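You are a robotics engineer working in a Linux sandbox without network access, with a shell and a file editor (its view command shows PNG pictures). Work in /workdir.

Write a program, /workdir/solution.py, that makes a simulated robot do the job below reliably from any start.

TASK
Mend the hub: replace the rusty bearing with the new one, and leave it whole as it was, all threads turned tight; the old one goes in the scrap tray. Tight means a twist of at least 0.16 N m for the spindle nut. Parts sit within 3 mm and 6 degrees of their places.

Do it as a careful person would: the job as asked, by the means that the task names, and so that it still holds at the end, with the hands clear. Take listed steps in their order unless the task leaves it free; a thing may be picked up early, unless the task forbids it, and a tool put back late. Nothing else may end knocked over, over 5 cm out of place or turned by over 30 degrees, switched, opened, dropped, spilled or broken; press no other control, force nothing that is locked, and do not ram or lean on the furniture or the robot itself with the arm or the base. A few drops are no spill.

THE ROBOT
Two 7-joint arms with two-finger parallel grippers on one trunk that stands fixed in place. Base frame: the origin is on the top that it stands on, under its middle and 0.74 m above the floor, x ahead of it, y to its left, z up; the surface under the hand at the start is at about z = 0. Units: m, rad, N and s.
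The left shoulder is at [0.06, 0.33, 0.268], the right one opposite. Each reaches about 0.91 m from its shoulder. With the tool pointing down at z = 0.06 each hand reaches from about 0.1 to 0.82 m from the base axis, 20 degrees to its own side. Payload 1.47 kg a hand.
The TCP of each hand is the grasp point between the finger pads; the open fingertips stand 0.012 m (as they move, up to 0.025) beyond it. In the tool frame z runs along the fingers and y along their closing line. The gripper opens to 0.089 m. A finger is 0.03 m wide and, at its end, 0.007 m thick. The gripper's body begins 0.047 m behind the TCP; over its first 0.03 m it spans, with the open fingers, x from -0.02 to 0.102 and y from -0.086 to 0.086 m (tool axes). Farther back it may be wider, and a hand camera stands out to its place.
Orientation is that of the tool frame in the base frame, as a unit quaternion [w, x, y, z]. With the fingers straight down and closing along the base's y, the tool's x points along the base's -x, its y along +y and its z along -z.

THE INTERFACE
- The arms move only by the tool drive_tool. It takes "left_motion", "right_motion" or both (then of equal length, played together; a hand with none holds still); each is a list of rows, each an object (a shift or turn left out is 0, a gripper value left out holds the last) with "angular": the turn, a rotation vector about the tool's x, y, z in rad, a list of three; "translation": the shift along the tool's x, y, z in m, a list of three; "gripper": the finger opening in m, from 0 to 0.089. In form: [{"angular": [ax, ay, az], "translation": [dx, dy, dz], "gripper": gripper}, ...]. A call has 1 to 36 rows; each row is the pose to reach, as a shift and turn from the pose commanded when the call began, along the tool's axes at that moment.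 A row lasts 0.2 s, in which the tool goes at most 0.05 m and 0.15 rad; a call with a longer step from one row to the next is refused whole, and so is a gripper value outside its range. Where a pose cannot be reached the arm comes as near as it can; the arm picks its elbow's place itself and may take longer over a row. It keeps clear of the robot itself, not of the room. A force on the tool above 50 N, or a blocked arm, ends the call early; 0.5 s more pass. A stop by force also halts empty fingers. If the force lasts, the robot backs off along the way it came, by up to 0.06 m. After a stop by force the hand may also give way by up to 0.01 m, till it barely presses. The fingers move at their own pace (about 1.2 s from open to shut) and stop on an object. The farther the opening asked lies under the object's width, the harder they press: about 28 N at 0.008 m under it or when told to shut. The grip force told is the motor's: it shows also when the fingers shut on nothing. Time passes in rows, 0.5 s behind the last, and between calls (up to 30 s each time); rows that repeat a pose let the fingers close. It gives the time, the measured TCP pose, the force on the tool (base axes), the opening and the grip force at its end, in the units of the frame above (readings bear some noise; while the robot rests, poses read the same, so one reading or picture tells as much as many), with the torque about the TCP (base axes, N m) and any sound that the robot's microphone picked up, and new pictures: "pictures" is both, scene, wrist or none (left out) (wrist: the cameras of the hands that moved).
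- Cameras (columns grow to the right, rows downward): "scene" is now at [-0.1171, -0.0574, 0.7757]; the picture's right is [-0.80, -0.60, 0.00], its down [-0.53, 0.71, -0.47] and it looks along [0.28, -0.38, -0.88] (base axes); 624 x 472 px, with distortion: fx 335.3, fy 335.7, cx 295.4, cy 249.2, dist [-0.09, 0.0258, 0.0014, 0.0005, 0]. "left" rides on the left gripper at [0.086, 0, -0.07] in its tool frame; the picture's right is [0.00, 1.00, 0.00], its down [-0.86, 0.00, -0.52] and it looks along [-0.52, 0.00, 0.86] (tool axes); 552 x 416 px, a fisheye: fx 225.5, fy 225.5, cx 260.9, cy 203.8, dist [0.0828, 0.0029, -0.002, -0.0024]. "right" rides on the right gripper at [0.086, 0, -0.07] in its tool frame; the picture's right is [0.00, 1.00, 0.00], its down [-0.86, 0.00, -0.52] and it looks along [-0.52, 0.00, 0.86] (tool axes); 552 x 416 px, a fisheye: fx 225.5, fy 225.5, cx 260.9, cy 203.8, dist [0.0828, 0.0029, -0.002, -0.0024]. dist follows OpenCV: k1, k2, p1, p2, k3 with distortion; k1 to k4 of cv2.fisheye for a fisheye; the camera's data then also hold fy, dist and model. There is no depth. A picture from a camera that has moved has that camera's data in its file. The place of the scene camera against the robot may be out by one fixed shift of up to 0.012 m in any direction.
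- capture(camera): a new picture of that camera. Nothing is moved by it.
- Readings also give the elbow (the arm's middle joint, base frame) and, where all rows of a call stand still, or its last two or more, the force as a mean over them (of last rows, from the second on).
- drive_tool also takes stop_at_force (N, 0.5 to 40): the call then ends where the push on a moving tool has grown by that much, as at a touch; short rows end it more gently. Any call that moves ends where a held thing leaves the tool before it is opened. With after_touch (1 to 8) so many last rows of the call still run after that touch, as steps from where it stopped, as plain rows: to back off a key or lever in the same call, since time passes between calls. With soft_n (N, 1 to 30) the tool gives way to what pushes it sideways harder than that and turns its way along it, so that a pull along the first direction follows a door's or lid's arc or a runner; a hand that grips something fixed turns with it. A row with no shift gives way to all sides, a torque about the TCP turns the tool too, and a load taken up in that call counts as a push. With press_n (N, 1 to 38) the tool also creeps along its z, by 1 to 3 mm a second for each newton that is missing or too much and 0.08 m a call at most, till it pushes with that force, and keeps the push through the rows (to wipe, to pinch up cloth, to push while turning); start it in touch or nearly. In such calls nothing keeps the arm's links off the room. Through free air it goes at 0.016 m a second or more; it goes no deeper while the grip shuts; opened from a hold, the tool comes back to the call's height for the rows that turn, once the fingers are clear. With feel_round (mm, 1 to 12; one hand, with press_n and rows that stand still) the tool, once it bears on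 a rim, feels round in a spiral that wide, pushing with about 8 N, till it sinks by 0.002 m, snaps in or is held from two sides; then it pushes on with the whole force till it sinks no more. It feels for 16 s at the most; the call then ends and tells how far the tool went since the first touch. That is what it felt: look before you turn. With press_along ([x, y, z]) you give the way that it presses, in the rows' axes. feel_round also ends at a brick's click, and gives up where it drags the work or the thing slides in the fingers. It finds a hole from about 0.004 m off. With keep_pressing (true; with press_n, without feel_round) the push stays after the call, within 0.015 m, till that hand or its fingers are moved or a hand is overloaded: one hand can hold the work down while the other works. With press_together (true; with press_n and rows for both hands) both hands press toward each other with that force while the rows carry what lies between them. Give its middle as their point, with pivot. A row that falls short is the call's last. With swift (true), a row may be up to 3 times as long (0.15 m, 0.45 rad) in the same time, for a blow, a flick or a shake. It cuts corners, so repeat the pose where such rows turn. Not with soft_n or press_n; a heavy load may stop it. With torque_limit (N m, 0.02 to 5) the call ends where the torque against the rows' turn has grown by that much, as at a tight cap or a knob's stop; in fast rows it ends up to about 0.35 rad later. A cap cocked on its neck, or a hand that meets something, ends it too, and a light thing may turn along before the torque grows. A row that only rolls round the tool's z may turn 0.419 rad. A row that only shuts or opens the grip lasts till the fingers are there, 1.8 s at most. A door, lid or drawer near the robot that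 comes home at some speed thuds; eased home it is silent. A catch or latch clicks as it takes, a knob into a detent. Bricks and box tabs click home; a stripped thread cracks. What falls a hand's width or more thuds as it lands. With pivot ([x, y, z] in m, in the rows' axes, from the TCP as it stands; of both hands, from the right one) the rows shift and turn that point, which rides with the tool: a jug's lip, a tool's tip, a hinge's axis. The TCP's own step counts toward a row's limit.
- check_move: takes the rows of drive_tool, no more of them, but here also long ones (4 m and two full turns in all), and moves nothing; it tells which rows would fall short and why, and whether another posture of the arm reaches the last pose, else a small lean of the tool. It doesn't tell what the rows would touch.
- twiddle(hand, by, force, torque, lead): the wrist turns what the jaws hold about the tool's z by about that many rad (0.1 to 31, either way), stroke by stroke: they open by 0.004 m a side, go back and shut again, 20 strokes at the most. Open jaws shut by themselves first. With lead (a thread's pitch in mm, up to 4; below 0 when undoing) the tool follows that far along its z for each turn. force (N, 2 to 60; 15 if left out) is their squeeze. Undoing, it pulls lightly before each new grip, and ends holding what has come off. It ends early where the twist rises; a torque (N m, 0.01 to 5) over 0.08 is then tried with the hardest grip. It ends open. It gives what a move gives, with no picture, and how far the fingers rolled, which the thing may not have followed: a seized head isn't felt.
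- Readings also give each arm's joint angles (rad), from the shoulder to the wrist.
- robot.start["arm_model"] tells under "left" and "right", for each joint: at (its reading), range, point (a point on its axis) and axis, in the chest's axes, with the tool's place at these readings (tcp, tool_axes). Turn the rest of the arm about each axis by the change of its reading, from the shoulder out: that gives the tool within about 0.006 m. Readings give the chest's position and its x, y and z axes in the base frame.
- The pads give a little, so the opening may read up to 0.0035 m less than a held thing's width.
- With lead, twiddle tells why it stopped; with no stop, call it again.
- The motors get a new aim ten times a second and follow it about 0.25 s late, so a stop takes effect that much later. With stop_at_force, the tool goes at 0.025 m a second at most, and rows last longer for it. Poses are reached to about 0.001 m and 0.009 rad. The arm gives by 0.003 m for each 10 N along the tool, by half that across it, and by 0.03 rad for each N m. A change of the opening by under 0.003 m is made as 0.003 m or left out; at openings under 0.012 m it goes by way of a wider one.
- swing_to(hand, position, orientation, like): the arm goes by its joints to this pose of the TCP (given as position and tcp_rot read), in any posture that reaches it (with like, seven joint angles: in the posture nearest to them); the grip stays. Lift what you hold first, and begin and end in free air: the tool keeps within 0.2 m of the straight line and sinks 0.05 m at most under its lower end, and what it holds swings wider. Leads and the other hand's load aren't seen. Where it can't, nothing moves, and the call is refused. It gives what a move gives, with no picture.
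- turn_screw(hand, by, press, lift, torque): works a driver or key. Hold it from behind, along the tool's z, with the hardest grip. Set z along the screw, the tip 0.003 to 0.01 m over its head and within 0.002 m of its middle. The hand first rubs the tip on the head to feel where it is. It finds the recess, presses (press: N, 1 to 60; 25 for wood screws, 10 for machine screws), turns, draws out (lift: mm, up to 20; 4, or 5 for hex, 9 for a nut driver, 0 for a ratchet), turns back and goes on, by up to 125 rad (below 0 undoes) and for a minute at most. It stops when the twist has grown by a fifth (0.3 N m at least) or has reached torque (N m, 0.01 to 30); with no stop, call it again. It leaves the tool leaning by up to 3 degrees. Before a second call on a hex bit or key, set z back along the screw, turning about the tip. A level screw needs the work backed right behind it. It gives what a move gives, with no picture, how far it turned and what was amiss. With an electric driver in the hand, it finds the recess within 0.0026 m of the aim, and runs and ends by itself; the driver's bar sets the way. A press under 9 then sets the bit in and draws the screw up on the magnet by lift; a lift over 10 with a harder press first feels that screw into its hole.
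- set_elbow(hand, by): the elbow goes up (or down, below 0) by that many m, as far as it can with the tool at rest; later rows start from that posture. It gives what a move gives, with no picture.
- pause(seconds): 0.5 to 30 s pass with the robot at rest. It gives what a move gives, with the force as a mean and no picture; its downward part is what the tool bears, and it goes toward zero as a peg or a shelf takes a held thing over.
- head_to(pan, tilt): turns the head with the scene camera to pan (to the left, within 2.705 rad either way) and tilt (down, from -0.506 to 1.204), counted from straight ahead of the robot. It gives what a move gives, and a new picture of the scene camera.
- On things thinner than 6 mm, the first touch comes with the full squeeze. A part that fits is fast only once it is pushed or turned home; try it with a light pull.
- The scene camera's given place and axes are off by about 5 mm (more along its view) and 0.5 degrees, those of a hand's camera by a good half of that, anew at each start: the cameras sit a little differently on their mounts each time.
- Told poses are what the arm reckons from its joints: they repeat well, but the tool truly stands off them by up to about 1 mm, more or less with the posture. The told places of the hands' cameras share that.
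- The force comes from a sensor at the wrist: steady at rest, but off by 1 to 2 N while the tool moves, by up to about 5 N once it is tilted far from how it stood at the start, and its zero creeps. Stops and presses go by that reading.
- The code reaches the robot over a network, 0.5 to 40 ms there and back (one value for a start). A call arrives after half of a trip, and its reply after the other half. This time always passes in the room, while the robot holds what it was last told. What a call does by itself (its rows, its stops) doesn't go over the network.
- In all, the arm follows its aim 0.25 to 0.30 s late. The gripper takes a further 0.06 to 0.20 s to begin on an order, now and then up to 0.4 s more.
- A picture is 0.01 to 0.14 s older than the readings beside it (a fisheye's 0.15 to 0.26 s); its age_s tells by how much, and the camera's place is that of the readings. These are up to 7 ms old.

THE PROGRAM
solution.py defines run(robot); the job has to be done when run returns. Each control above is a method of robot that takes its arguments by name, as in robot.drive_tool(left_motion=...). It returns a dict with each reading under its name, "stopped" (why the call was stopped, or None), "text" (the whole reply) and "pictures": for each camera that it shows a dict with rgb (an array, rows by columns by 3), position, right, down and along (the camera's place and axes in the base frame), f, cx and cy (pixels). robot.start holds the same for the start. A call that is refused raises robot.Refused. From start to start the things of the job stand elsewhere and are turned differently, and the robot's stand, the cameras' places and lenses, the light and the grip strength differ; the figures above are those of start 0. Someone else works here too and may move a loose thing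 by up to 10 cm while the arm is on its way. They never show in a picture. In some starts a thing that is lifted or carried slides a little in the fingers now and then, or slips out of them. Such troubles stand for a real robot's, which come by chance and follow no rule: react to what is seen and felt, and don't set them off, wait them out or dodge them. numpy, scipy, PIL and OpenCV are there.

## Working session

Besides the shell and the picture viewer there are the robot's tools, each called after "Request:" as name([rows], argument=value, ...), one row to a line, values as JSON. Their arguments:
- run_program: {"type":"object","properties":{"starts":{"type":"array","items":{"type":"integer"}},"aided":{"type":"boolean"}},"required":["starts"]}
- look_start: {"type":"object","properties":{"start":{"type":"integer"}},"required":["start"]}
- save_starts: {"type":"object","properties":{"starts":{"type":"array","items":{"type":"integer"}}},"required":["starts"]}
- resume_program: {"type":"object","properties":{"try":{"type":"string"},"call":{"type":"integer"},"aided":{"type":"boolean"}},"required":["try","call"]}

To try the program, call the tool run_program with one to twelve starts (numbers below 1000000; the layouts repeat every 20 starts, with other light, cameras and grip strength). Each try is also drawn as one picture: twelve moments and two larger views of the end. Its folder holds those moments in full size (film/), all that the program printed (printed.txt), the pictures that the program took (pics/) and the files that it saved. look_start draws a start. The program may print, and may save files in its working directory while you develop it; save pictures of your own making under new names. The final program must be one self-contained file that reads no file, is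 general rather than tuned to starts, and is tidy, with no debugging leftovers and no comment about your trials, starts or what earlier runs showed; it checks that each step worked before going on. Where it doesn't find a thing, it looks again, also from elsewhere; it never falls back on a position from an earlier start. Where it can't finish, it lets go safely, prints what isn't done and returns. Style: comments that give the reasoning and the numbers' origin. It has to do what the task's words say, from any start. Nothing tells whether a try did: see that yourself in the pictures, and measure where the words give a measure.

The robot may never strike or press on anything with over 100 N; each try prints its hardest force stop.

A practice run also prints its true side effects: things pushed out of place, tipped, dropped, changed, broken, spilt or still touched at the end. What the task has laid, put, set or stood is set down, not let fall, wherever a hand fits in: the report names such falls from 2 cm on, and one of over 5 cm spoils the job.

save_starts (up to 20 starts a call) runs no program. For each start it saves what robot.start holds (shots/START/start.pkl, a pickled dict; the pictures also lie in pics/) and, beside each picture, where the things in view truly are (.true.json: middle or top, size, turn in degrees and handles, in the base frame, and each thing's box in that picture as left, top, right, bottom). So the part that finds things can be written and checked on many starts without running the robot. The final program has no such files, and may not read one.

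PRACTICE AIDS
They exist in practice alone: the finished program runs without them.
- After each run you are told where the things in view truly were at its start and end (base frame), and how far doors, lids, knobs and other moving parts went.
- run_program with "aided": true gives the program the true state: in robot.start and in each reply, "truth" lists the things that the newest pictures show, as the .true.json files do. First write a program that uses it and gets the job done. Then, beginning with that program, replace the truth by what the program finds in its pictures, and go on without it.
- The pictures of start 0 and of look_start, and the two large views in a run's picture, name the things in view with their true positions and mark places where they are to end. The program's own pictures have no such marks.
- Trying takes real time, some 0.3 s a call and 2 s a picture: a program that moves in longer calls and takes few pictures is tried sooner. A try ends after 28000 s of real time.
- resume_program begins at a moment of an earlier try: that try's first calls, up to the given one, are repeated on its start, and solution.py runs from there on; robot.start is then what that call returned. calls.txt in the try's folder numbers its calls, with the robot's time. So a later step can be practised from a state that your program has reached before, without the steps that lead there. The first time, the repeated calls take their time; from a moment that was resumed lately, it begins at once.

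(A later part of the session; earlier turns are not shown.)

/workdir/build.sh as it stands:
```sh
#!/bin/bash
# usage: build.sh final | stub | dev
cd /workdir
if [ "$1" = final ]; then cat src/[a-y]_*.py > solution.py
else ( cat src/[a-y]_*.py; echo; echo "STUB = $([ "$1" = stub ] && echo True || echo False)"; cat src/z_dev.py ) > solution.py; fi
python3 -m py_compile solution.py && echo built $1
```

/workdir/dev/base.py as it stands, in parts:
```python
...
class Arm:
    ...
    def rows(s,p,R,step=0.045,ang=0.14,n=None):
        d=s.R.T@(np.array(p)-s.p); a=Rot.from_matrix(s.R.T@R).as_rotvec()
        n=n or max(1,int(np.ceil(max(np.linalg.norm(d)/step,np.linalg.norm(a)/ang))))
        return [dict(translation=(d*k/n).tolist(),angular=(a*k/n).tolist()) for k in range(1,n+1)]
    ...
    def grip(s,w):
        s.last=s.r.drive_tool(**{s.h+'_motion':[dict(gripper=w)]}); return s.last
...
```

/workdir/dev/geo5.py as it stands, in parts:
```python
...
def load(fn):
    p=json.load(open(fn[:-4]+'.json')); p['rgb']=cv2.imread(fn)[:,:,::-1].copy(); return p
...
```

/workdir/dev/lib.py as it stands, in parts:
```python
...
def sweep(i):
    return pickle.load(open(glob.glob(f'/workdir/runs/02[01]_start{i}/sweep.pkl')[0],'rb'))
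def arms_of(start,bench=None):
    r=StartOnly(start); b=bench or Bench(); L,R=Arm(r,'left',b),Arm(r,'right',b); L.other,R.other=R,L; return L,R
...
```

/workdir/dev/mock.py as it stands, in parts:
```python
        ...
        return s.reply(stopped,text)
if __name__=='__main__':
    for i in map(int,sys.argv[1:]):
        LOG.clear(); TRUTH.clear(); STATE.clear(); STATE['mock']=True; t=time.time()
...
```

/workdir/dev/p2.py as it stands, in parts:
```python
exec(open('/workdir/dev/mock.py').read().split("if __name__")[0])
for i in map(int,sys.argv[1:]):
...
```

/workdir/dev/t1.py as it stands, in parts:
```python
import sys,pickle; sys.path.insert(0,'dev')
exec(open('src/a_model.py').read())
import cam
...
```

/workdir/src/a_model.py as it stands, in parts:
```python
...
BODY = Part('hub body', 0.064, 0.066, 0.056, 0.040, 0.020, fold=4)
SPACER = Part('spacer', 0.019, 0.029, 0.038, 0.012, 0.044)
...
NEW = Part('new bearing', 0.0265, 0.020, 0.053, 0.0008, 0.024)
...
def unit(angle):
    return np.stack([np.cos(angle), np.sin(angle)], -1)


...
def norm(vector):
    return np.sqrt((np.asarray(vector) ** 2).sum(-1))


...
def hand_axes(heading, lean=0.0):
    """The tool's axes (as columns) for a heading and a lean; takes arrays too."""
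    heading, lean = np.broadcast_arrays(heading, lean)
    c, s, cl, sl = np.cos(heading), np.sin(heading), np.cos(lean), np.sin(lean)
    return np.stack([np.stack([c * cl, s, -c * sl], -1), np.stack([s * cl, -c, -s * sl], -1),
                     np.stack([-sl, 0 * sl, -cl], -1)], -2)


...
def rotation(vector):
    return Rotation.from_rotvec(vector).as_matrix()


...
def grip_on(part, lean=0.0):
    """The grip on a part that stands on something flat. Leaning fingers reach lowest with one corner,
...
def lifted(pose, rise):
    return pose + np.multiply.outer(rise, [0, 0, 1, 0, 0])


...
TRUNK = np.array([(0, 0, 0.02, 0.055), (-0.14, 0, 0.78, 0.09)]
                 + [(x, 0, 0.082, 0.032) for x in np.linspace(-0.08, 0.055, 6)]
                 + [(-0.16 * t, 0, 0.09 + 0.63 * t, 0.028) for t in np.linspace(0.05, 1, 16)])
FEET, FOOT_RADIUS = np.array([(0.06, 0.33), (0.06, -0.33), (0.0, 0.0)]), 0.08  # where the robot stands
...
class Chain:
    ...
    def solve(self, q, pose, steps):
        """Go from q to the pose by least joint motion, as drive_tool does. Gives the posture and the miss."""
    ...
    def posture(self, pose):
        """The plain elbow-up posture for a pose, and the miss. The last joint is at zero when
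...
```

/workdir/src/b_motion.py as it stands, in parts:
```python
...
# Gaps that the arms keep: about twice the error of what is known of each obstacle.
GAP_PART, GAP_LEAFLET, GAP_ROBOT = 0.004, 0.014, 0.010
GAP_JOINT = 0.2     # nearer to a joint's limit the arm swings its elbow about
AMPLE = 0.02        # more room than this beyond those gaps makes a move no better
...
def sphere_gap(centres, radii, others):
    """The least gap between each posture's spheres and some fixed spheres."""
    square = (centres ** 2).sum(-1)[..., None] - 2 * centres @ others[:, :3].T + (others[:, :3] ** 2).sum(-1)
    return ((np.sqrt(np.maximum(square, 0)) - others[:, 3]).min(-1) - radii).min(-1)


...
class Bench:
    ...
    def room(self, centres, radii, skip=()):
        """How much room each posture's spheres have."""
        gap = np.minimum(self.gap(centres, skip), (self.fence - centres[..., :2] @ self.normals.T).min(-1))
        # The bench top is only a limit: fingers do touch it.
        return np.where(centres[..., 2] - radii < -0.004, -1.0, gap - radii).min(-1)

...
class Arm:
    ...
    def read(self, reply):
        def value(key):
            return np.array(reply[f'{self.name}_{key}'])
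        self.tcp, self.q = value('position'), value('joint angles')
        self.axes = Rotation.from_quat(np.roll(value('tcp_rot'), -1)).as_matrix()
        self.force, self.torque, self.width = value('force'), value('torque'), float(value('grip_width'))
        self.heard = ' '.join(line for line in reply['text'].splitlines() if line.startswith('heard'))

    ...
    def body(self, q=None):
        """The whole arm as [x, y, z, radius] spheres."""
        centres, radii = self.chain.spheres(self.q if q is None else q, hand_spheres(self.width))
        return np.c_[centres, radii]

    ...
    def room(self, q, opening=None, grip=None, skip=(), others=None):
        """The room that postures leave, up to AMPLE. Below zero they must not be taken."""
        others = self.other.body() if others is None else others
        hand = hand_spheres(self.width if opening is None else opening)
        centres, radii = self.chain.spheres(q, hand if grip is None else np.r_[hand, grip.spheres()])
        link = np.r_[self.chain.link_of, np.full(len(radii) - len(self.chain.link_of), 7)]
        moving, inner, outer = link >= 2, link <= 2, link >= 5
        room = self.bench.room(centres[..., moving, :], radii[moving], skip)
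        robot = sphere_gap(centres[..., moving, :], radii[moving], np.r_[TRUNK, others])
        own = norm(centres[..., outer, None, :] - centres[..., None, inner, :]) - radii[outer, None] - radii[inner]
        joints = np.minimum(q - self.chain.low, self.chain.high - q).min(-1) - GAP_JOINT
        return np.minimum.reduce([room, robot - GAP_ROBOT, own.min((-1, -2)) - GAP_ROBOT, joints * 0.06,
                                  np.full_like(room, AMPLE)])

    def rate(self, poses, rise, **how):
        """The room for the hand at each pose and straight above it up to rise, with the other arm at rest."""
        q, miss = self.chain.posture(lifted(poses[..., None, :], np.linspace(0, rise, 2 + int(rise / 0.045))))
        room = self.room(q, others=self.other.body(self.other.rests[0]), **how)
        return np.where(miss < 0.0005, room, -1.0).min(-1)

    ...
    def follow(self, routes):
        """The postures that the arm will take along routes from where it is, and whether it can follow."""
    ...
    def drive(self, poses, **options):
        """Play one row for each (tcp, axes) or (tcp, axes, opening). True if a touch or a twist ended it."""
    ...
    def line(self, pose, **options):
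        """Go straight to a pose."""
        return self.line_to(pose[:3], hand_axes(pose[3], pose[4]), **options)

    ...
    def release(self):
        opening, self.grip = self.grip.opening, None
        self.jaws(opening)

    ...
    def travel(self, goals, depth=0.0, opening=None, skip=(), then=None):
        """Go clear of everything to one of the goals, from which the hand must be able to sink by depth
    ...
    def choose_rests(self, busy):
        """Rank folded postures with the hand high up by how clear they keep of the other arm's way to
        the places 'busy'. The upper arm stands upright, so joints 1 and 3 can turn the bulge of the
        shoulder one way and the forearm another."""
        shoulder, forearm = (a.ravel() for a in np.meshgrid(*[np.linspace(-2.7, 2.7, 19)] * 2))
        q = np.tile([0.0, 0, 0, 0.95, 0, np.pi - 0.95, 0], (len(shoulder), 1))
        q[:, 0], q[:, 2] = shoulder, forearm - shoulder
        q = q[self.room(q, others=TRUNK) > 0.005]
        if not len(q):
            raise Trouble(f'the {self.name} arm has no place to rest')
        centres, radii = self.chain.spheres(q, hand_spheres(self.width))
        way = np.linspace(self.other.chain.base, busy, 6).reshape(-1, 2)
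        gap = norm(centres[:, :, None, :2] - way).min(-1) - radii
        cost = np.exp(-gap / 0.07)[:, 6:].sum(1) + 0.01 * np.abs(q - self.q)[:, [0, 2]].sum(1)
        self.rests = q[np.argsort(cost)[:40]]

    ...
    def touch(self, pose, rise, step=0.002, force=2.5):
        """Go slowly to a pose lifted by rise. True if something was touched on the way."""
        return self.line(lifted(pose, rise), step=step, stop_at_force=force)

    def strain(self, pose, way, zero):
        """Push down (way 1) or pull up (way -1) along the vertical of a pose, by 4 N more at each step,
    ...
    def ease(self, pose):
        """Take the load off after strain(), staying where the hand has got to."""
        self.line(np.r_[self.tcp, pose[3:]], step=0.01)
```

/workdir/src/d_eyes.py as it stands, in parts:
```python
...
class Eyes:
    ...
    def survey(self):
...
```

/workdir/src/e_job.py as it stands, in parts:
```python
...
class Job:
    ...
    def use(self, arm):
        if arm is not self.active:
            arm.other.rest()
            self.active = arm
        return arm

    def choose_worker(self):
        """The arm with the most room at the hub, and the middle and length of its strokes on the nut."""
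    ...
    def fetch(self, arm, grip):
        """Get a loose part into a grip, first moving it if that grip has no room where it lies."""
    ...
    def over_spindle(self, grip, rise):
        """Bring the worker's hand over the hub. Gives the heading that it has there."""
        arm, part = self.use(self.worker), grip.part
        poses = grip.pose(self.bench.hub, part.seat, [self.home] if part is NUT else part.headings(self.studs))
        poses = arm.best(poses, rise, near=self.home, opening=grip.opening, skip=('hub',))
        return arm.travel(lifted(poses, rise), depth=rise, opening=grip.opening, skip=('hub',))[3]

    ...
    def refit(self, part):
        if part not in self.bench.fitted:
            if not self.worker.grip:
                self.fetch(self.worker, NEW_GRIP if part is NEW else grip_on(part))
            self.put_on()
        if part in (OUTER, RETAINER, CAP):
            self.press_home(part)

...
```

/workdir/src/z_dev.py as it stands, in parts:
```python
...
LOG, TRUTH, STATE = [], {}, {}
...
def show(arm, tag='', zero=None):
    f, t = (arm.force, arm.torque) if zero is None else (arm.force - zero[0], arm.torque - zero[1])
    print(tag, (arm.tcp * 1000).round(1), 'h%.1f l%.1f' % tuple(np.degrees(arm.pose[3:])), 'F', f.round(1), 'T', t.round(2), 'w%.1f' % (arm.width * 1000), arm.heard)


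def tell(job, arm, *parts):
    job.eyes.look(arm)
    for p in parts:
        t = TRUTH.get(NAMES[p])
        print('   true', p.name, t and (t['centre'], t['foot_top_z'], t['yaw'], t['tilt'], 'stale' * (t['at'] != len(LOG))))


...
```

```bash
cd /workdir; cat > dev/xlib.py <<'EOF'
def wiggle(arm, pose, z, twist=0.0, cone=0.0, spiral=0.0, n=8, phase=0.0):
    """One cycle about the held part's foot, with the hand asked to be at height z."""
    axes = hand_axes(pose[3], pose[4]); foot = axes @ arm.grip.foot
    base = np.r_[pose[:2], z] + foot; rows = []
    for k in range(1, n + 1):
        a = 2 * np.pi * k / n; s = (k < n)
        R = rotation([cone * np.cos(a + phase) * s, cone * np.sin(a + phase) * s, twist * np.sin(a)])
        rows.append((base + spiral * s * np.r_[unit(a), 0] - R @ foot, R @ axes))
    arm.drive(rows)
EOF
cat dev/xlib.py > dev/x1.py; cat >> dev/x1.py <<'EOF'
def experiment(job, robot):
    arm, bench = job.worker, job.bench
    pose = arm.grip.pose(bench.hub, NEW.seat, 0.0)
    for name, kw in (('twist', dict(twist=0.12)), ('cone', dict(cone=0.015)), ('both', dict(twist=0.12, cone=0.015)), ('push', None), ('twist', dict(twist=0.12))):
        arm.line(lifted(pose, 0.026), step=0.002, hold=2)
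        zero = arm.force, arm.torque
        print(name); tell(job, arm, NEW)
        arm.touch(pose, -0.004); show(arm, ' touch', zero)
        give = arm.chain.give(arm.q)[2]
        if kw:
            for k in range(8):
                if arm.tcp[2] < pose[2] + 0.0008: break
                wiggle(arm, pose, arm.tcp[2] - 5 * give, **kw); show(arm, ' ', zero)
        else:
            for push in arm.strain(pose, 1, zero[0]):
                show(arm, ' ', zero)
                if push > 15 or arm.tcp[2] < pose[2] + 0.0008: break
        arm.ease(pose)
        if name == 'twist' and 'done' in STATE: break
        STATE['done'] = 1
        for k in range(12):
            wiggle(arm, pose, arm.tcp[2] + 6 * give, twist=0.12)
            if arm.tcp[2] > pose[2] + 0.02: break
        show(arm, ' out %d' % k, zero)
    arm.release(); tell(job, arm, NEW)
    bench.fitted.append(NEW)
    arm.line(lifted(pose, 0.097), step=0.015)
    job.refit(SPACER)
    job.fetch(arm, grip_on(BODY))
    heading = job.over_spindle(arm.grip, 0.105)
    pose = arm.grip.pose(bench.hub, BODY.seat, heading)
    arm.line(lifted(pose, 0.1), hold=1)
    arm.touch(pose, 0.012)
    arm.line(lifted(pose, 0.012), hold=2)
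    show(arm, 'body over')
    tell(job, arm, NEW, SPACER, BODY)
    arm.line(lifted(pose, 0.012))
EOF
python3 dev/resume.py 022_start17 229 dev/x1.py
```

```text
built stub
```

Request:
resume_program(try="022_start17", call=229, aided=true)

```text
start 17: the program ran to its end; ended at 646 s after 112 calls; force stops 0; side effects: th hub is still touched; picture: runs/025_start17/film.png
truly, at the start (base frame, m): new bearing middle [0.13, -0.024, 0.01], turned 119.0 degrees; alloy hub body middle [0.172, 0.095, 0.053], turned -90.0 degrees; grease cap middle [0.172, 0.095, 0.102], turned -90.0 degrees; scrap tray top [0.199, -0.19, 0.004], turned -54.0 degrees; trailer hub leaflet middle [0.514, 0.081, 0.133], turned -83.0 degrees; scrap tray middle [0.199, -0.19, 0.015], turned -54.0 degrees
truly, at the end (base frame, m): alloy hub body middle [0.172, 0.095, 0.064], turned -90.0 degrees; small outer bearing middle [0.163, 0.219, 0.011], turned -93.0 degrees; thick spindle washer middle [0.327, -0.094, 0.003], turned -89.0 degrees; spindle nut middle [0.282, 0.161, 0.007], turned 166.0 degrees; blue nut retainer middle [0.327, 0.009, 0.007], turned -90.0 degrees; grease cap middle [0.027, 0.161, 0.028], turned -136.0 degrees; rusty bearing middle [0.196, -0.195, 0.014], turned 54.0 degrees; scrap tray top [0.199, -0.19, 0.004], turned -54.0 degrees; scrap tray middle [0.199, -0.19, 0.015], turned -54.0 degrees; trailer hub leaflet middle [0.514, 0.081, 0.133], turned -83.0 degrees
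-2.4  4.5] T [-0.1  -0.01 -0.13] w52.8 
  [175.   95.   56.5] h0.3 l38.6 F [-0.9 -2.1  4.1] T [ 0.02  0.   -0.09] w52.8 
 out 5 [175.8  94.8  72.6] h-0.1 l38.8 F [-0.3 -0.1 -0.1] T [ 0.01 -0.02  0.  ] w52.8 
both
   true new bearing ([0.173, 0.094, 0.061], [0.051, 0.071], 134.0, 1, '')
 touch [175.5  94.7  52.2] h-0.1 l38.8 F [ 0.1 -0.4  1.1] T [-0.01  0.02 -0.04] w52.8 
 out 8 [174.6  95.6  73.2] h0.2 l39.0 F [ 0.4  0.1 -0.5] T [-0.01  0.1   0.02] w52.8 
push
   true new bearing ([0.171, 0.096, 0.06], [0.05, 0.07], 134.0, 0, '')
 touch [174.8  95.3  66.5] h0.1 l39.2 F [ 0.  -0.1 -0.2] T [ 0.02  0.02 -0.01] w52.8 
  [174.8  95.4  65.6] h0.0 l38.5 F [-0.6 -0.1  0.6] T [ 0.02  0.02 -0.08] w52.8 
  [175.1  95.4  63.3] h0.0 l38.5 F [ 0.4 -0.4  1.5] T [-0.09  0.    0.05] w52.8 
  [175.1  95.4  63.3] h0.1 l38.5 F [-0.3 -1.3  4.1] T [-0.06 -0.01 -0.05] w52.8 
  [175.1  95.4  63.2] h0.2 l38.5 F [ 0.6 -0.8  7.6] T [-0.04  0.04  0.01] w52.8 
  [175.1  95.   62.3] h0.1 l38.5 F [0.2 0.4 9.6] T [-0.04 -0.01 -0.01] w52.8 
  [175.1  95.   62.2] h0.1 l38.5 F [ 0.  -0.3 12.1] T [-0.04  0.01 -0.01] w52.8 
  [174.9  95.4  60.8] h0.1 l38.9 F [ 0.9  0.6 13.4] T [-0.07  0.02  0.03] w52.8 
  [174.9  95.4  60.8] h0.1 l38.9 F [ 0.5 -0.5 16.2] T [-0.06 -0.01  0.  ] w52.8 
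 out 3 [174.8  95.1  72.1] h-0.1 l38.8 F [-0.1  0.2  0. ] T [-0.03 -0.03  0.02] w52.8 
twist
   true new bearing ([0.171, 0.095, 0.06], [0.05, 0.071], 134.0, 1, '')
 touch [174.7  95.2  66.6] h0.0 l38.8 F [-0.3  0.3  1. ] T [-0.03  0.    0.01] w52.8 
  [175.1  94.7  64.8] h-0.1 l38.8 F [-0.1 -0.1 -0.1] T [-0.01  0.02 -0.09] w52.8 
  [175.7  95.1  62.9] h-0.4 l38.8 F [0.1 0.1 0.5] T [ 0.1  -0.01  0.  ] w52.8 
  [175.   94.3  60.8] h-0.3 l38.8 F [-0.4  0.1 -0.6] T [-0.01  0.02  0.  ] w52.8 
  [175.6  94.9  58.6] h-0.2 l38.6 F [ 0.  -0.1 -0.3] T [ 0.16  0.   -0.04] w52.8 
  [174.8  94.8  56.3] h-0.5 l38.8 F [-0.1  0.   0. ] T [ 0.01  0.   -0.02] w52.8 
  [175.5  94.6  53.9] h-0.2 l38.9 F [ 0.3  0.  -0.9] T [0.14 0.01 0.02] w52.8 
  [175.2  94.7  51.7] h-0.3 l39.0 F [-0.4 -0.7 -0.3] T [0.09 0.06 0.11] w52.8 
   true new bearing ([0.172, 0.095, 0.034], [0.024, 0.044], 134.0, 0, '')
body over [171.6  94.6  93. ] h90.0 l-0.0 F [-0.9 -0.6 -5.8] T [ 0.08 -0.13  0.  ] w56.1 
   true new bearing ([0.172, 0.095, 0.034], [0.024, 0.044], 134.0, 0, '')
   true spacer ([0.172, 0.095, 0.059], [0.044, 0.074], -105.0, 0, '')
   true hub body ([0.172, 0.095, 0.064], [0.031, 0.098], -90.0, 0, '')
calls 112 clock 645.8 cpu 2 step None
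```

```bash
cd /workdir; head -26 runs/025_start17/printed.txt; tail -3 runs/025_start17/calls.txt
```

```text
twist
   true new bearing ([0.173, 0.095, 0.06], [0.05, 0.071], 134.0, 1, '')
 touch [175.5  95.2  61.5] h0.2 l38.9 F [ 0.1  0.9 -2.3] T [ 0.03 -0.03 -0.02] w52.8 
  [175.3  94.8  60. ] h0.3 l39.0 F [-0.3 -0.3 -0.7] T [ 0.    0.   -0.03] w52.8 
  [175.3  95.   59.2] h0.3 l39.0 F [-0.1 -1.5  2.1] T [-0.12  0.01  0.15] w52.8 
  [175.8  94.9  58. ] h0.0 l39.2 F [0.  0.  0.6] T [0.02 0.01 0.01] w52.8 
  [175.1  95.3  57.1] h-0.4 l38.8 F [-0.8 -0.4  0.5] T [-0.01  0.07 -0.06] w52.8 
  [175.3  95.   55.9] h-0.1 l39.0 F [-0.1  0.  -1.3] T [ 0.15  0.01 -0.07] w52.8 
  [175.3  95.1  54.4] h-0.5 l39.2 F [-0.8 -0.7  1.9] T [-0.06 -0.04 -0.28] w52.8 
  [175.2  94.9  53.1] h-0.4 l39.2 F [-1.1 -1.2  0.3] T [-0.04 -0.11 -0.11] w52.8 
  [175.5  94.9  51.6] h-0.4 l39.0 F [-0.6 -0.2 -0.3] T [ 0.06 -0.06 -0.21] w52.8 
 out 5 [175.5  95.   73.2] h0.1 l39.0 F [-0.5  0.  -0.1] T [ 0.   -0.04  0.  ] w52.8 
cone
   true new bearing ([0.172, 0.095, 0.061], [0.051, 0.071], 134.0, 0, '')
 touch [175.4  95.1  66.9] h-0.0 l39.2 F [0.1 0.3 0.8] T [0.02 0.   0.02] w52.8 
  [175.5  95.1  64.7] h-0.0 l38.5 F [0.  0.7 1.1] T [ 0.05 -0.01  0.03] w52.8 
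  [175.4  94.8  62.9] h0.0 l38.6 F [ 0.  -0.1  1.7] T [ 0.07 -0.05  0.02] w52.8 
  [175.4  94.9  61.3] h0.1 l38.4 F [-0.2 -0.4  1.6] T [ 0.11 -0.04  0.04] w52.8 
  [175.5  95.   60.8] h0.2 l38.5 F [-0.9 -1.6  4.3] T [ 0.03 -0.06  0.  ] w52.8 
  [175.   94.5  57.8] h0.2 l38.9 F [ 0.4 -2.8 -1.1] T [ 0.03 -0.07 -0.06] w52.8 
  [175.   94.8  57.4] h0.1 l38.6 F [-0.4 -2.3  3.7] T [ 0.01 -0.04  0.19] w52.8 
  [174.9  94.8  56.9] h0.1 l38.6 F [-0.9 -2.4  4.5] T [-0.1  -0.01 -0.13] w52.8 
  [175.   95.   56.5] h0.3 l38.6 F [-0.9 -2.1  4.1] T [ 0.02  0.   -0.09] w52.8 
 out 5 [175.8  94.8  72.6] h-0.1 l38.8 F [-0.3 -0.1 -0.1] T [ 0.01 -0.02  0.  ] w52.8 
both
   true new bearing ([0.173, 0.094, 0.061], [0.051, 0.071], 134.0, 1, '')
339 645.0 s drive_tool
340 645.0 s capture
341 645.8 s drive_tool
```

```bash
cd /workdir; cat dev/xlib.py > dev/x1.py; cat >> dev/x1.py <<'EOF'
def experiment(job, robot):
    arm, bench = job.worker, job.bench
    heading = np.pi / 2
    w0 = arm.force[2]
    for shift in [(0, 0), (0.8, 0), (-0.8, 0), (0, 0.8), (0, -0.8), (1.6, 0), (0, -1.6), (-1.6, 0), (0, 1.6)]:
        pose = arm.grip.pose(bench.hub + np.array(shift) / 1000, BODY.seat, heading)
        arm.line(lifted(pose, 0.012), step=0.002, hold=2)
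        zero = arm.force, arm.torque
        if arm.force[2] < w0 - 1.5: print('STUCK IN BODY'); break
        show(arm, str(shift), zero)
        arm.touch(pose, -0.004, step=0.001, force=2); show(arm, '  touch', zero)
        give = arm.chain.give(arm.q)[2]
        for k in range(6):
            if arm.tcp[2] < pose[2] + 0.0008: break
            wiggle(arm, pose, arm.tcp[2] - 4 * give, twist=0.15); show(arm, '    ', zero)
        for k in range(2):
            wiggle(arm, pose, arm.tcp[2] + 6 * give, twist=0.15)
    tell(job, arm, NEW, SPACER, BODY)
EOF
python3 dev/resume.py 025_start17 340 dev/x1.py stub 229
```

```text
built stub
```

Request:
resume_program(try="025_start17", call=340, aided=true)

```text
start 17: the program ran to its end; ended at 753 s after 50 calls; force stops 0; side effects: th hub is still touched; picture: runs/026_start17/film.png
truly, at the start (base frame, m): new bearing middle [0.13, -0.024, 0.01], turned 119.0 degrees; alloy hub body middle [0.172, 0.095, 0.053], turned -90.0 degrees; grease cap middle [0.172, 0.095, 0.102], turned -90.0 degrees; scrap tray top [0.199, -0.19, 0.004], turned -54.0 degrees; trailer hub leaflet middle [0.514, 0.081, 0.133], turned -83.0 degrees; scrap tray middle [0.199, -0.19, 0.015], turned -54.0 degrees
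truly, at the end (base frame, m): copper spacer sleeve middle [0.172, 0.095, 0.059], turned -111.0 degrees; alloy hub body middle [0.172, 0.096, 0.058], turned -90.0 degrees; small outer bearing middle [0.163, 0.219, 0.011], turned -93.0 degrees; thick spindle washer middle [0.327, -0.094, 0.003], turned -89.0 degrees; spindle nut middle [0.282, 0.161, 0.007], turned 166.0 degrees; blue nut retainer middle [0.327, 0.009, 0.007], turned -90.0 degrees; grease cap middle [0.027, 0.161, 0.028], turned -136.0 degrees; rusty bearing middle [0.196, -0.195, 0.014], turned 54.0 degrees; scrap tray top [0.199, -0.19, 0.004], turned -54.0 degrees; scrap tray middle [0.199, -0.19, 0.015], turned -54.0 degrees; trailer hub leaflet middle [0.514, 0.081, 0.133], turned -83.0 degrees
  0.5] T [0.03 0.   0.  ] w56.1 
(-0.8, 0) [171.5  95.2  93.6] h89.9 l0.2 F [0. 0. 0.] T [0. 0. 0.] w56.1 
  touch [172.1  95.   81.6] h89.9 l0.2 F [-0.2  0.3  0.5] T [-0.03 -0.05  0.01] w56.1 
(0, 0.8) [171.3  95.8  93.2] h90.2 l-0.2 F [0. 0. 0.] T [0. 0. 0.] w56.1 
  touch [171.4  95.5  81.9] h90.2 l-0.3 F [-0.4  1.5  0.2] T [-0.04  0.    0.  ] w56.1 
(0, -0.8) [172.   94.8  93.8] h90.2 l0.2 F [0. 0. 0.] T [0. 0. 0.] w56.1 
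  touch [172.2  94.4  81.9] h90.2 l0.2 F [ 0.1  0.5 -0.1] T [ 0.   -0.05  0.02] w56.1 
(1.6, 0) [173.3  95.   94.2] h89.9 l0.2 F [0. 0. 0.] T [0. 0. 0.] w56.1 
  touch [173.   94.7  88.6] h89.9 l0.1 F [-1.2 -0.7  0.5] T [ 0.05 -0.06  0.01] w56.1 
     [173.   95.2  86.4] h89.9 l0.0 F [-3.6 -0.6  0.6] T [ 0.09  0.16 -0.03] w56.1 
     [173.1  95.2  83.6] h89.6 l0.0 F [-3.6 -0.5  0.3] T [ 0.1   0.13 -0.05] w56.1 
     [173.2  94.9  81.8] h89.7 l-0.2 F [-3.5 -1.5  2.5] T [ 0.01  0.18 -0.05] w56.1 
(0, -1.6) [172.4  93.6  93.9] h90.2 l-0.1 F [0. 0. 0.] T [0. 0. 0.] w56.1 
  touch [172.3  93.7  82.4] h90.2 l-0.1 F [0.2 0.  0. ] T [ 0.02 -0.03 -0.01] w56.1 
(-1.6, 0) [171.   94.6  93.6] h89.6 l-0.0 F [0. 0. 0.] T [0. 0. 0.] w56.1 
  touch [171.2  95.1  90.9] h89.6 l-0.2 F [ 0.3  1.9 -0.5] T [ 0.08 -0.02  0.  ] w56.1 
     [171.3  94.7  89.5] h90.2 l-0.1 F [2.  1.1 0.7] T [ 0.07 -0.08 -0.02] w56.1 
     [171.2  94.6  87.8] h90.2 l0.1 F [ 2.9  1.4 -0.3] T [ 0.07 -0.07 -0.01] w56.1 
     [171.2  94.6  86.2] h90.1 l0.1 F [ 2.4  1.2 -0.6] T [ 0.11 -0.18 -0.02] w56.1 
     [170.9  94.9  84.5] h90.2 l0.3 F [ 2.   1.7 -0.3] T [ 0.06 -0.13 -0.01] w56.1 
     [171.1  94.6  82.8] h90.0 l0.1 F [ 3.   1.4 -0.4] T [ 0.09 -0.14 -0.02] w56.1 
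(0, 1.6) [171.4  96.   93.9] h90.3 l0.1 F [0. 0. 0.] T [0. 0. 0.] w56.1 
  touch [171.5  96.1  94.1] h90.3 l-0.0 F [-0.3  2.   0.8] T [ 0.   -0.01  0.01] w56.1 
     [171.7  96.   91.2] h89.8 l0.1 F [-1.3 -0.9  1. ] T [ 0.   -0.07 -0.02] w56.1 
     [172.  96.  89.] h90.0 l0.2 F [-1.2 -1.6  1.5] T [ 0.01 -0.05 -0.01] w56.1 
     [171.8  96.2  86.2] h90.0 l0.2 F [-0.9 -1.4  1.3] T [ 0.   -0.01 -0.02] w56.1 
     [171.8  96.   83.2] h89.5 l0.3 F [-1.  -1.2  1.2] T [ 0.   -0.03 -0.01] w56.1 
     [172.   96.3  82.3] h89.7 l0.4 F [-1.8 -3.6  5.9] T [-0.08  0.   -0.1 ] w56.1 
   true new bearing ([0.172, 0.095, 0.034], [0.024, 0.044], 134.0, 0, '')
   true spacer ([0.172, 0.095, 0.059], [0.044, 0.074], -111.0, 0, '')
   true hub body ([0.172, 0.096, 0.058], [0.023, 0.093], -90.0, 2, '')
calls 50 clock None cpu 1 step None
```

```bash
cd /workdir; cat > dev/x2.py <<'EOF'
def experiment(job, robot):
    job.eyes.survey(); job.choose_worker(); arm = job.use(job.worker); out = []
    rng = np.random.default_rng(0)
    s = -np.sign(arm.chain.base[1])
    for start in ([0.30, 0.1 * s, 0.2], [0.2, 0.12 * s, 0.2]):
        for lean in (0, 0.62):
            for heading in s * np.radians([0, 60, 120, 180]):
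                try:
                    arm.travel(np.array([[*start, heading, lean]]), opening=0.065)
                except Trouble as t:
                    print(t); continue
                for k in range(14):
                    target = np.r_[[arm.other.chain.base, (0, 0)][k % 3 == 2], rng.uniform(0.0, 0.2)] + np.r_[rng.normal(0, 0.04, 2), 0]
                    o, R = arm.aim
                    rows = [dict(translation=(((target - o) * t) @ R).tolist()) for t in np.arange(1, 37) / 36]
                    r = robot.check_move(**{arm.name + '_motion': rows})
                    out.append(dict(name=arm.name, q=arm.q, qo=arm.other.q, pose=arm.pose, target=target, text=r['text']))
    print(out[0]['text'][:700]); pickle.dump((robot.start['arm_model'], out), open('probe.pkl', 'wb'))
EOF
python3 dev/resume.py x 0 dev/x2.py
```

```text
built stub
```

Request:
run_program(starts=[0,4], aided=true)

```text
start 0: the program ran to its end; ended at 71 s after 247 calls; force stops 0; side effects: none; picture: runs/027_start0/film.png
truly, at the start (base frame, m): new bearing middle [0.094, -0.178, 0.01], turned -148.0 degrees; alloy hub body middle [0.222, -0.155, 0.053], turned -90.0 degrees; grease cap middle [0.222, -0.155, 0.102], turned -90.0 degrees; scrap tray top [0.258, -0.426, 0.004], turned -82.0 degrees; trailer hub leaflet middle [0.538, -0.085, 0.133], turned -88.0 degrees; scrap tray middle [0.258, -0.426, 0.015], turned -82.0 degrees
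truly, at the end (base frame, m): new bearing middle [0.094, -0.178, 0.01], turned -148.0 degrees; alloy hub body middle [0.222, -0.155, 0.053], turned -90.0 degrees; grease cap middle [0.222, -0.155, 0.102], turned -90.0 degrees; scrap tray top [0.258, -0.426, 0.004], turned -82.0 degrees; trailer hub leaflet middle [0.538, -0.085, 0.133], turned -88.0 degrees; scrap tray middle [0.258, -0.426, 0.015], turned -82.0 degrees
left hand would fall short: row 25, 26, 27, 28, 29, 30, 31, 32, 33, 34, 35, 36 (row 25: the arm would meet the other arm; short by 0.008 m and 0.0 rad; no clear posture reaches the last pose from here)
calls 247 clock None cpu 4 step None

start 4: the program ran to its end; ended at 83 s after 249 calls; force stops 0; side effects: none; picture: runs/027_start4/film.png
truly, at the start (base frame, m): new bearing middle [0.133, 0.016, 0.01], turned -144.0 degrees; alloy hub body middle [0.172, 0.195, 0.053], turned -90.0 degrees; grease cap middle [0.172, 0.195, 0.102], turned -90.0 degrees; scrap tray top [0.137, -0.122, 0.004], turned -103.0 degrees; trailer hub leaflet middle [0.48, 0.238, 0.133], turned -73.0 degrees; scrap tray middle [0.137, -0.122, 0.015], turned -103.0 degrees
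truly, at the end (base frame, m): new bearing middle [0.133, 0.016, 0.01], turned -144.0 degrees; alloy hub body middle [0.172, 0.195, 0.053], turned -90.0 degrees; grease cap middle [0.172, 0.195, 0.102], turned -90.0 degrees; scrap tray top [0.137, -0.122, 0.004], turned -103.0 degrees; scrap tray middle [0.137, -0.122, 0.015], turned -103.0 degrees; trailer hub leaflet middle [0.48, 0.238, 0.133], turned -73.0 degrees
right hand would fall short: row 22, 23, 24, 25, 26, 27, 28, 29, 30, 31, 32, 33, 34, 35, 36 (row 22: the arm would meet the other arm; short by 0.009 m and 0.0 rad; no clear posture reaches the last pose from here)
calls 249 clock None cpu 4 step None
```

```bash
cd /workdir; cat > dev/p4.py <<'EOF'
exec(open('/workdir/dev/lib.py').read())
import collections
res=collections.defaultdict(list); why=collections.Counter(); data=[]
for i in (0,4):
    _,out=pickle.load(open(f'/workdir/runs/027_start{i}/probe.pkl','rb'))
    A=dict(zip(('left','right'),arms_of(sweep(i)['start'])))
    for o in out:
        m=re.search(r'\(row (\d+): ([^;]*); short by ([\d.]+) m and ([\d.]+)',o['text'])
        if not m: why[o['text'][:50]]+=1; continue
        why[m[2]]+=1
        a=A[o['name']]; a.width=0.065; a.other.q=o['qo']; q=o['q']; p=o['pose']; d=np.r_[o['target']-p[:3],0,0]; L=norm(d)
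        t=int(m[1])/36-float(m[3])/L
        for u in np.linspace(0,t,20): q,_=a.chain.solve(q,p+u*d,3)
        s=a.body(q); lk=np.r_[a.chain.link_of,np.full(40,7)]; n=len(a.chain.link_of)
        for name,b in (('other',a.other.body()),('trunk',TRUNK)):
            g=norm(s[:,None,:3]-b[:,:3])-s[:,None,3]-b[:,3]; g[:4]=9; k=np.unravel_index(g.argmin(),g.shape)
            if (name=='other')==('other arm' in m[2]) and 'meet' in m[2]:
                res[(name,int(lk[k[0]]),int(max(0,k[0]-n)) if k[0]-n>=20 else -1 if lk[k[0]]<7 else int(k[0]-n)%10,int(lk[k[1]]) if name=='other' else int(k[1]))].append(round(g.min()*1000))
print(why)
for k in sorted(res): print(k,sorted(res[k]))
EOF
python3 dev/p4.py
```

```text
Counter({'the arm would meet the other arm': 256, "the arm would meet the robot's body": 160, 'every row is in reach': 19, 'the arm is stretched': 13})
('other', 6, -1, 1) [26, 27]
('other', 6, -1, 2) [9, 9, 9, 9, 9, 10, 10, 10, 10, 10, 10, 10, 10, 10, 10, 10, 10, 10, 10, 11, 12, 12, 13, 13, 14, 16, 16, 21, 21, 21, 22, 22, 23, 23, 23, 23, 24, 24, 24, 24, 24, 25, 25, 25, 25, 25, 25, 25, 25, 26, 26, 27, 27, 29, 30]
('other', 7, 0, 1) [22, 22, 23, 24, 24, 25]
('other', 7, 6, 0) [15, 18, 18, 20, 21, 21, 21, 22, 22, 22, 23, 24, 24, 24, 24, 25, 26, 27, 28]
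('other', 7, 6, 1) [12, 13, 15, 16, 16, 17, 17, 17, 18, 18, 18, 18, 19, 19, 19, 19, 19, 19, 20, 20, 20, 20, 21, 21, 21, 21, 21, 21, 21, 21, 21, 21, 22, 22, 22, 22, 22, 22, 23, 23, 23, 23, 24, 24, 24, 24, 24, 24, 24, 25, 25, 25, 25, 25, 25, 25, 25, 25, 25, 25, 26, 26, 26, 26, 27, 27, 27, 27, 27, 27, 27, 28, 28, 28, 28, 28, 28, 29, 29, 29, 29, 29, 30, 30, 30, 30, 30, 30, 30, 30, 31, 32, 32, 33]
('other', 7, 7, 1) [27, 30]
('other', 7, 9, 1) [26, 27, 28, 28, 28, 28, 28, 29, 29, 29, 29, 30, 30, 30, 30, 30, 30, 31, 32]
('other', 7, 9, 2) [23, 24]
('other', 7, 21, 1) [32]
('other', 7, 22, 1) [11, 12, 14, 15, 15, 15, 15, 15, 16, 16, 17, 17, 17, 18, 19, 19, 21, 21, 21, 21, 22, 23, 23, 23, 24, 24, 25, 25, 25, 25, 26, 26, 26, 26, 26, 26, 26, 26, 27, 27, 28, 28, 28, 28, 28, 29, 29, 29, 29, 29, 29, 30, 30, 30, 31, 31]
('trunk', 3, -1, 14) [123, 124, 148]
('trunk', 3, -1, 15) [162, 164, 164, 164, 166, 166, 166, 167, 168, 171, 171]
('trunk', 3, -1, 16) [170, 171, 172, 173, 174, 176]
('trunk', 4, -1, 14) [158, 160]
('trunk', 4, -1, 15) [140, 141, 143, 143, 143, 149, 153, 153, 162, 162, 165, 168]
('trunk', 4, -1, 16) [147, 165]
('trunk', 6, -1, 12) [-8, -6, -5, -4]
('trunk', 6, -1, 13) [-13, -13, -11, -11, -10, -10, -5, -4, -2]
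('trunk', 6, -1, 14) [-8, -6, -2]
('trunk', 7, 0, 0) [3]
('trunk', 7, 0, 6) [-21, -8, -3]
('trunk', 7, 0, 7) [-16, -4]
('trunk', 7, 0, 8) [-5, -3, 7, 16]
('trunk', 7, 0, 9) [-6, -4, 15]
('trunk', 7, 1, 6) [-3, -1]
('trunk', 7, 1, 8) [-2]
('trunk', 7, 2, 6) [-13, -8, -6, -3]
('trunk', 7, 2, 7) [-18, -12, -11, -10, -8, -6, 7, 107]
('trunk', 7, 2, 8) [-4]
('trunk', 7, 3, 6) [-26]
('trunk', 7, 3, 7) [-31, -18, -4, -2]
('trunk', 7, 3, 9) [-5, -1]
('trunk', 7, 4, 7) [-32, -8]
('trunk', 7, 4, 8) [-5]
('trunk', 7, 5, 6) [-12, -12, -10]
('trunk', 7, 5, 7) [-37, -36, -33, -33, -30, -29, -27, -26, -25, -25, -21, -19, -18, -14, -12, -10]
('trunk', 7, 6, 6) [-18]
('trunk', 7, 6, 7) [-44, -21, -17, -5, 117, 123, 127, 131, 133, 140, 148, 149, 150, 155, 157, 158, 158, 163, 170, 174]
('trunk', 7, 6, 9) [-11, -8, -8, -7, -6, -2]
('trunk', 7, 6, 10) [-15, -9, -9, -7, -6, -5, -4]
('trunk', 7, 6, 11) [-11]
('trunk', 7, 7, 10) [-5]
('trunk', 7, 8, 7) [-26]
('trunk', 7, 9, 11) [-7, 19]
('trunk', 7, 9, 12) [10, 11, 11, 13]
('trunk', 7, 20, 7) [-6]
('trunk', 7, 22, 9) [-7, -4]
('trunk', 7, 22, 10) [-10, -6]
('trunk', 7, 22, 11) [-8, -4]
```

```bash
cd /workdir; cat >> dev/p4.py <<'EOF'
print()
n=0
for i in (0,4):
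    _,out=pickle.load(open(f'/workdir/runs/027_start{i}/probe.pkl','rb'))
    A=dict(zip(('left','right'),arms_of(sweep(i)['start'])))
    for o in out:
        m=re.search(r'\(row (\d+): ([^;]*); short by ([\d.]+) m and ([\d.]+)',o['text'])
        if not m or 'other' in m[2]: continue
        a=A[o['name']]; a.width=0.065; q=o['q']; p=o['pose']; d=np.r_[o['target']-p[:3],0,0]; L=norm(d)
        t=int(m[1])/36-float(m[3])/L
        for u in np.linspace(0,t,20): q,miss=a.chain.solve(q,p+u*d,3)
        s=a.body(q); g=sphere_gap(s[None,4:,:3],s[4:,3],TRUNK)[0]
        if g>0.05:
            n+=1
            if n%5==0: print(m[2][-12:],m[1],m[3],m[4],(p+t*d).round(2),q.round(2),'%.3f'%miss)
print(a.chain.low,a.chain.high)
EOF
python3 dev/p4.py | sed -n '/^$/,$p'
```

```text
robot's body 23 0.004 0.0 [ 0.15 -0.23  0.09 -1.05  0.  ] [ 1.15  0.5   0.29  1.82 -0.18  0.85  0.48] 0.000
robot's body 22 0.012 0.0 [ 0.16 -0.26  0.1  -0.    0.62] [1.13 0.74 0.1  1.42 0.53 1.27 0.98] 0.000
is stretched 18 0.007 0.0 [ 0.2  -0.21  0.15 -1.05  0.62] [1.22 1.16 0.17 0.47 0.01 2.11 0.29] 0.000
robot's body 24 0.008 0.0 [ 0.12 -0.21  0.09  0.    0.  ] [ 1.2   0.43  0.28  1.91 -0.15  0.82  1.56] 0.000
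robot's body 25 0.003 0.0 [ 0.1  -0.23  0.12  0.    0.62] [1.14 0.55 0.16 1.68 0.56 1.17 1.01] 0.000
robot's body 16 0.009 0.0 [ 0.12 -0.24  0.15  0.    0.62] [1.12 0.56 0.15 1.57 0.54 1.27 1.03] 0.000
robot's body 20 0.009 0.0 [ 0.17  0.24  0.12  1.05 -0.  ] [ 1.15  0.48  0.27  1.73 -0.15  0.94  0.42] 0.000
robot's body 23 0.013 0.0 [ 0.16  0.26  0.1  -0.    0.62] [1.15 0.74 0.08 1.41 0.55 1.28 0.98] 0.000
robot's body 33 0.008 0.0 [ 0.15  0.26  0.16 -0.    0.62] [1.15 0.65 0.09 1.4  0.54 1.36 1.04] 0.000
is stretched 17 0.007 0.0 [0.25 0.2  0.12 1.05 0.62] [1.17 1.25 0.09 0.4  0.02 2.1  0.19] 0.001
robot's body 18 0.01 0.0 [ 0.14  0.25  0.12  0.   -0.  ] [ 1.22  0.51  0.25  1.69 -0.15  0.96  1.53] 0.000
robot's body 24 0.01 0.0 [ 0.12  0.23  0.11 -0.01  0.62] [1.15 0.6  0.12 1.63 0.57 1.18 0.98] 0.000
robot's body 20 0.009 0.0 [0.14 0.2  0.12 1.05 0.62] [1.25 0.92 0.17 0.99 0.07 1.83 0.34] 0.000
[-3.05433 -2.02458 -3.05433 -0.05236 -3.05433 -1.65806 -3.05433] [3.05433 2.05949 3.05433 3.15905 3.05433 3.10669 3.05433]
```

```bash
cd /workdir; python3 - <<'EOF'
s=open('src/b_motion.py').read()
s=s.replace('''GAP_PART, GAP_LEAFLET, GAP_ROBOT = 0.004, 0.014, 0.010
''','''GAP_PART, GAP_LEAFLET, GAP_TRUNK = 0.004, 0.014, 0.010
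GAP_ARM = 0.033     # the controller refuses to bring two links nearer than this
''')
a=s.index("        robot = sphere_gap("); b=s.index("    def rate(")
s=s[:a]+'''        trunk, other = (sphere_gap(centres[..., moving, :], radii[moving], fixed) for fixed in (TRUNK, others))
        own = norm(centres[..., outer, None, :] - centres[..., None, inner, :]) - radii[outer, None] - radii[inner]
        joints = np.minimum(q - self.chain.low, self.chain.high - q).min(-1) - GAP_JOINT
        terms = [room, trunk - GAP_TRUNK, other - GAP_ARM, own.min((-1, -2)) - GAP_ARM, joints * 0.06]
        self.terms = terms
        return np.minimum(np.minimum.reduce(terms), AMPLE)

'''+s[b:]
s=s.replace("q = q[self.room(q, others=TRUNK) > 0.005]","q = q[self.room(q, others=self.other.body()[:4]) > 0.005]")
open('src/b_motion.py','w').write(s)
s=open('src/a_model.py').read()
s=s.replace("0.09 + 0.63 * t, 0.028)","0.09 + 0.63 * t, 0.036)")
open('src/a_model.py','w').write(s)
s=open('dev/mock.py').read()
s=s.replace("if __name__=='__main__':","""_travel=Arm.travel
def travel(self,goals,depth=0.0,opening=None,skip=(),then=None):
    p0=self.pose; q0=self.q
    try: return _travel(self,goals,depth,opening,skip,then)
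    except Trouble:
        if 'why' in sys.argv:
            print('FROM',p0.round(2),q0.round(2),'now',self.pose.round(2),'TO',goals.round(2),'grip',self.grip and self.grip.part.name)
            th=np.linspace(0, depth, 2 + int(depth / 0.03))[:, None] * [0, 0, -1, 0, 0]
            for h in (0.14,0.25,0.42):
                routes,index=self.routes(goals,h); n=routes.shape[1]; q,fol=self.follow(np.concatenate([routes, routes[:, -1:] + th], 1))
                self.room(q[:,2:n],opening,self.grip); t=np.array(self.terms); self.room(q[:,n:],opening,self.grip,skip); u=np.array(self.terms)
                for k in np.argsort(-np.minimum(t.min((0,2)),u.min((0,2))))[:2]: print('  h',h,k,fol[k],(t[:,k].min(1)*1000).round(),t[:,k].min(0).argmin(),n,(u[:,k].min(1)*1000).round(),q[k,-1].round(2))
            print('  plain',self.chain.posture(goals)[0].round(2))
        raise
Arm.travel=travel
if __name__=='__main__':""").replace("for i in map(int,sys.argv[1:]):","for i in [int(a) for a in sys.argv[1:] if a.isdigit()]:")
open('dev/mock.py','w').write(s)
EOF
export OMP_NUM_THREADS=1 OPENBLAS_NUM_THREADS=1; python3 dev/mock.py 6 8 11 14 18 why | grep -v "^  off\|^Giving\|^calls\|^  worker" | cut -c1-220
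```

```text
--- 6
FROM [-0.13  0.08  0.07  2.62 -0.  ] [ 1.71 -0.22  0.55  2.79  0.22  0.55 -1.61] now [-0.13  0.08  0.07  2.62 -0.  ] TO [[ 0.2  -0.17  0.14  5.5   0.62]
 [ 0.2  -0.17  0.14  5.76  0.62]
 [ 0.19 -0.16  0.14  2.62  0.62]] grip None
  h 0.14 11 True [-15.   6.  54.  24.  -8.] 22 37 [ 22.  46.  53. 147.  38.] [ 1.62  0.35 -0.23  2.28 -1.32  0.4  -1.03]
  h 0.14 9 True [-24.  -8.  56.  48.  -0.] 20 37 [ 39. 116.  55. 207.  59.] [ 1.27  0.88 -0.12  1.29  0.31  1.57  0.28]
  h 0.25 9 True [ 13. -12.  55.  57.  17.] 6 37 [ 39. 105.  55. 207.  58.] [ 1.33  0.89 -0.21  1.29  0.37  1.59  0.25]
  h 0.25 10 True [  9. -13.  66.  59.  17.] 5 37 [ 32. 120.  66. 203.  63.] [ 1.29  0.82 -0.21  1.42  0.48  1.49  0.4 ]
  h 0.42 11 True [  0. -13.  51. 125.  27.] 4 37 [ 22.  45.  53. 145.  37.] [ 2.15  0.46 -0.79  2.32 -1.03  0.2  -1.2 ]
  h 0.42 9 False [ 16. -20.  56. 125.  12.] 4 37 [ 39. 148.  55. 207.  59.] [1.09 0.88 0.15 1.3  0.13 1.54 0.39]
  plain [[ 1.14  0.76  0.06  1.22  0.2   1.74  0.39]
 [ 1.07  0.67  0.09  1.37  0.29  1.62  0.57]
 [ 1.67  0.1  -0.24  2.33 -1.01  0.54 -1.4 ]]
Trying again: the left hand finds no clear way to [ 0.201 -0.17   0.141].
--- 8
FROM [-0.14  0.08  0.05  3.14 -0.  ] [ 1.56 -0.14  0.74  2.77  0.2   0.48 -1.03] now [-0.14  0.08  0.05  3.14 -0.  ] TO [[ 0.2  -0.16  0.17  4.97  0.  ]] grip None
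  h 0.14 3 True [-3. -1. 78. 49.  0.] 10 34 [112. 126.  77. 172.  57.] [ 1.65  0.28 -0.37  2.01  0.13  0.87 -0.1 ]
  h 0.14 1 True [ 27. -56.  74.  82.  11.] 11 34 [112. 127.  77. 172.  57.] [ 1.63  0.27 -0.35  2.01  0.12  0.87 -0.09]
  h 0.25 3 True [-9. -5. 77. 63. 14.] 11 34 [112. 122.  77. 172.  57.] [ 1.71  0.28 -0.43  2.01  0.15  0.88 -0.11]
  h 0.25 1 True [ 28. -52.  77. 100.  17.] 11 34 [112. 125.  77. 172.  57.] [ 1.65  0.28 -0.37  2.01  0.13  0.87 -0.1 ]
  h 0.42 3 True [ 21. -15.  69. 126.  28.] 3 34 [112. 116.  77. 172.  57.] [ 1.79  0.3  -0.52  2.01  0.19  0.88 -0.14]
  h 0.42 1 True [ 28. -37.  68. 126.  28.] 9 34 [112. 120.  77. 172.  57.] [ 1.73  0.29 -0.45  2.01  0.16  0.88 -0.12]
  plain [[ 1.3   0.2   0.    1.96 -0.    0.97 -0.01]]
Trying again: the left hand finds no clear way to [ 0.196 -0.165  0.169].
--- 11
The hub is mended.
--- 14
FROM [ 0.2  -0.16  0.16 -1.31  0.  ] [ 1.03  0.23  0.29  1.98 -0.08  0.94  0.05] now [ 0.14 -0.04  0.42 -1.35 -0.  ] TO [[ 0.22 -0.37  0.07  5.24  0.  ]
 [ 0.22 -0.37  0.07  5.5   0.  ]
 [ 0.22 -0.37  0.07  5.76  0.  ]] grip grease cap
  h 0.14 9 False [ 20.  29.  17. 126.  15.] 22 29 [ 25.  58.  18. 210.  31.] [ 1.39  1.21 -0.1   0.71  0.1   1.22  0.27]
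  h 0.14 10 False [ 20.  29.  17. 126.  15.] 22 29 [ 21.  56.  18. 210.  31.] [ 1.4   1.22 -0.13  0.71  0.13  1.22  0.52]
  h 0.25 9 False [ 40.  64.   7. 149.   3.] 22 29 [ 25.  60.  19. 210.  31.] [ 1.38  1.21 -0.07  0.71  0.07  1.22  0.28]
  h 0.25 10 False [ 41.  63.  13. 149.   2.] 22 29 [ 21.  59.  19. 210.  31.] [ 1.38  1.21 -0.08  0.71  0.08  1.22  0.54]
  h 0.42 9 False [ 40.  52.   0. 186.  -1.] 26 29 [ 25.  49.  20. 190.  -3.] [ 1.35  1.55 -0.17  0.09  0.17  1.5   0.29]
  h 0.42 10 False [ 41.  53.   9. 186.  -1.] 26 29 [ 21.  49.  20. 190.  -3.] [ 1.35  1.55 -0.18  0.09  0.18  1.5   0.55]
  plain [[ 1.35  1.17 -0.    0.67  0.    1.3   0.3 ]
 [ 1.35  1.17 -0.    0.67  0.    1.3   0.57]
 [ 1.35  1.17 -0.    0.67  0.    1.3   0.83]]
Trying again: the left hand finds no clear way to [ 0.216 -0.37   0.07 ].
--- 18
FROM [ 0.27 -0.24  0.16 -1.57 -0.  ] [ 1.18  0.51  0.05  1.56 -0.03  1.08 -0.33] now [ 0.22 -0.01  0.42 -1.12 -0.  ] TO [[ 0.63 -0.08  0.08  4.71  0.  ]
 [ 0.63 -0.08  0.08  4.45  0.  ]
 [ 0.63 -0.08  0.08  4.97  0.  ]] grip spacer
  h 0.14 14 True [-32.  98. 150. 126.  28.] 21 33 [ 23. 158. 389. 212.  44.] [ 0.64  1.1  -0.03  0.9   0.03  1.14 -0.7 ]
  h 0.14 12 True [-38.  98. 151. 126.  28.] 22 33 [ 28. 158. 391. 212.  44.] [ 0.62  1.1   0.    0.9  -0.    1.14 -0.95]
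  h 0.25 14 False [-31. 147. 150. 149.   8.] 22 33 [ 23. 158. 390. 212.  44.] [ 0.63  1.1  -0.01  0.9   0.01  1.14 -0.69]
  h 0.25 0 False [-45. 153. 210. 149. -12.] 30 33 [-1000.   153.   399.   182.   -12.] [ 0.61  1.64 -0.12 -0.05  0.12  1.61 -0.95]
  h 0.42 11 False [ 32. 154. 209. 183.  13.] 22 33 [ 22. 153. 376. 212.  43.] [ 0.71  1.11 -0.19  0.9   0.18  1.15 -0.76]
  h 0.42 9 False [ 36. 154. 209. 183.  12.] 22 33 [ 22. 153. 376. 212.  43.] [ 0.71  1.11 -0.19  0.9   0.19  1.15 -1.02]
  plain [[ 0.62  1.05  0.    0.87 -0.    1.22 -0.95]
 [ 0.62  1.05  0.    0.87 -0.    1.22 -1.21]
 [ 0.62  1.05  0.    0.87 -0.    1.22 -0.69]]
Trying again: the left hand finds no clear way to [ 0.632 -0.081  0.076].
```

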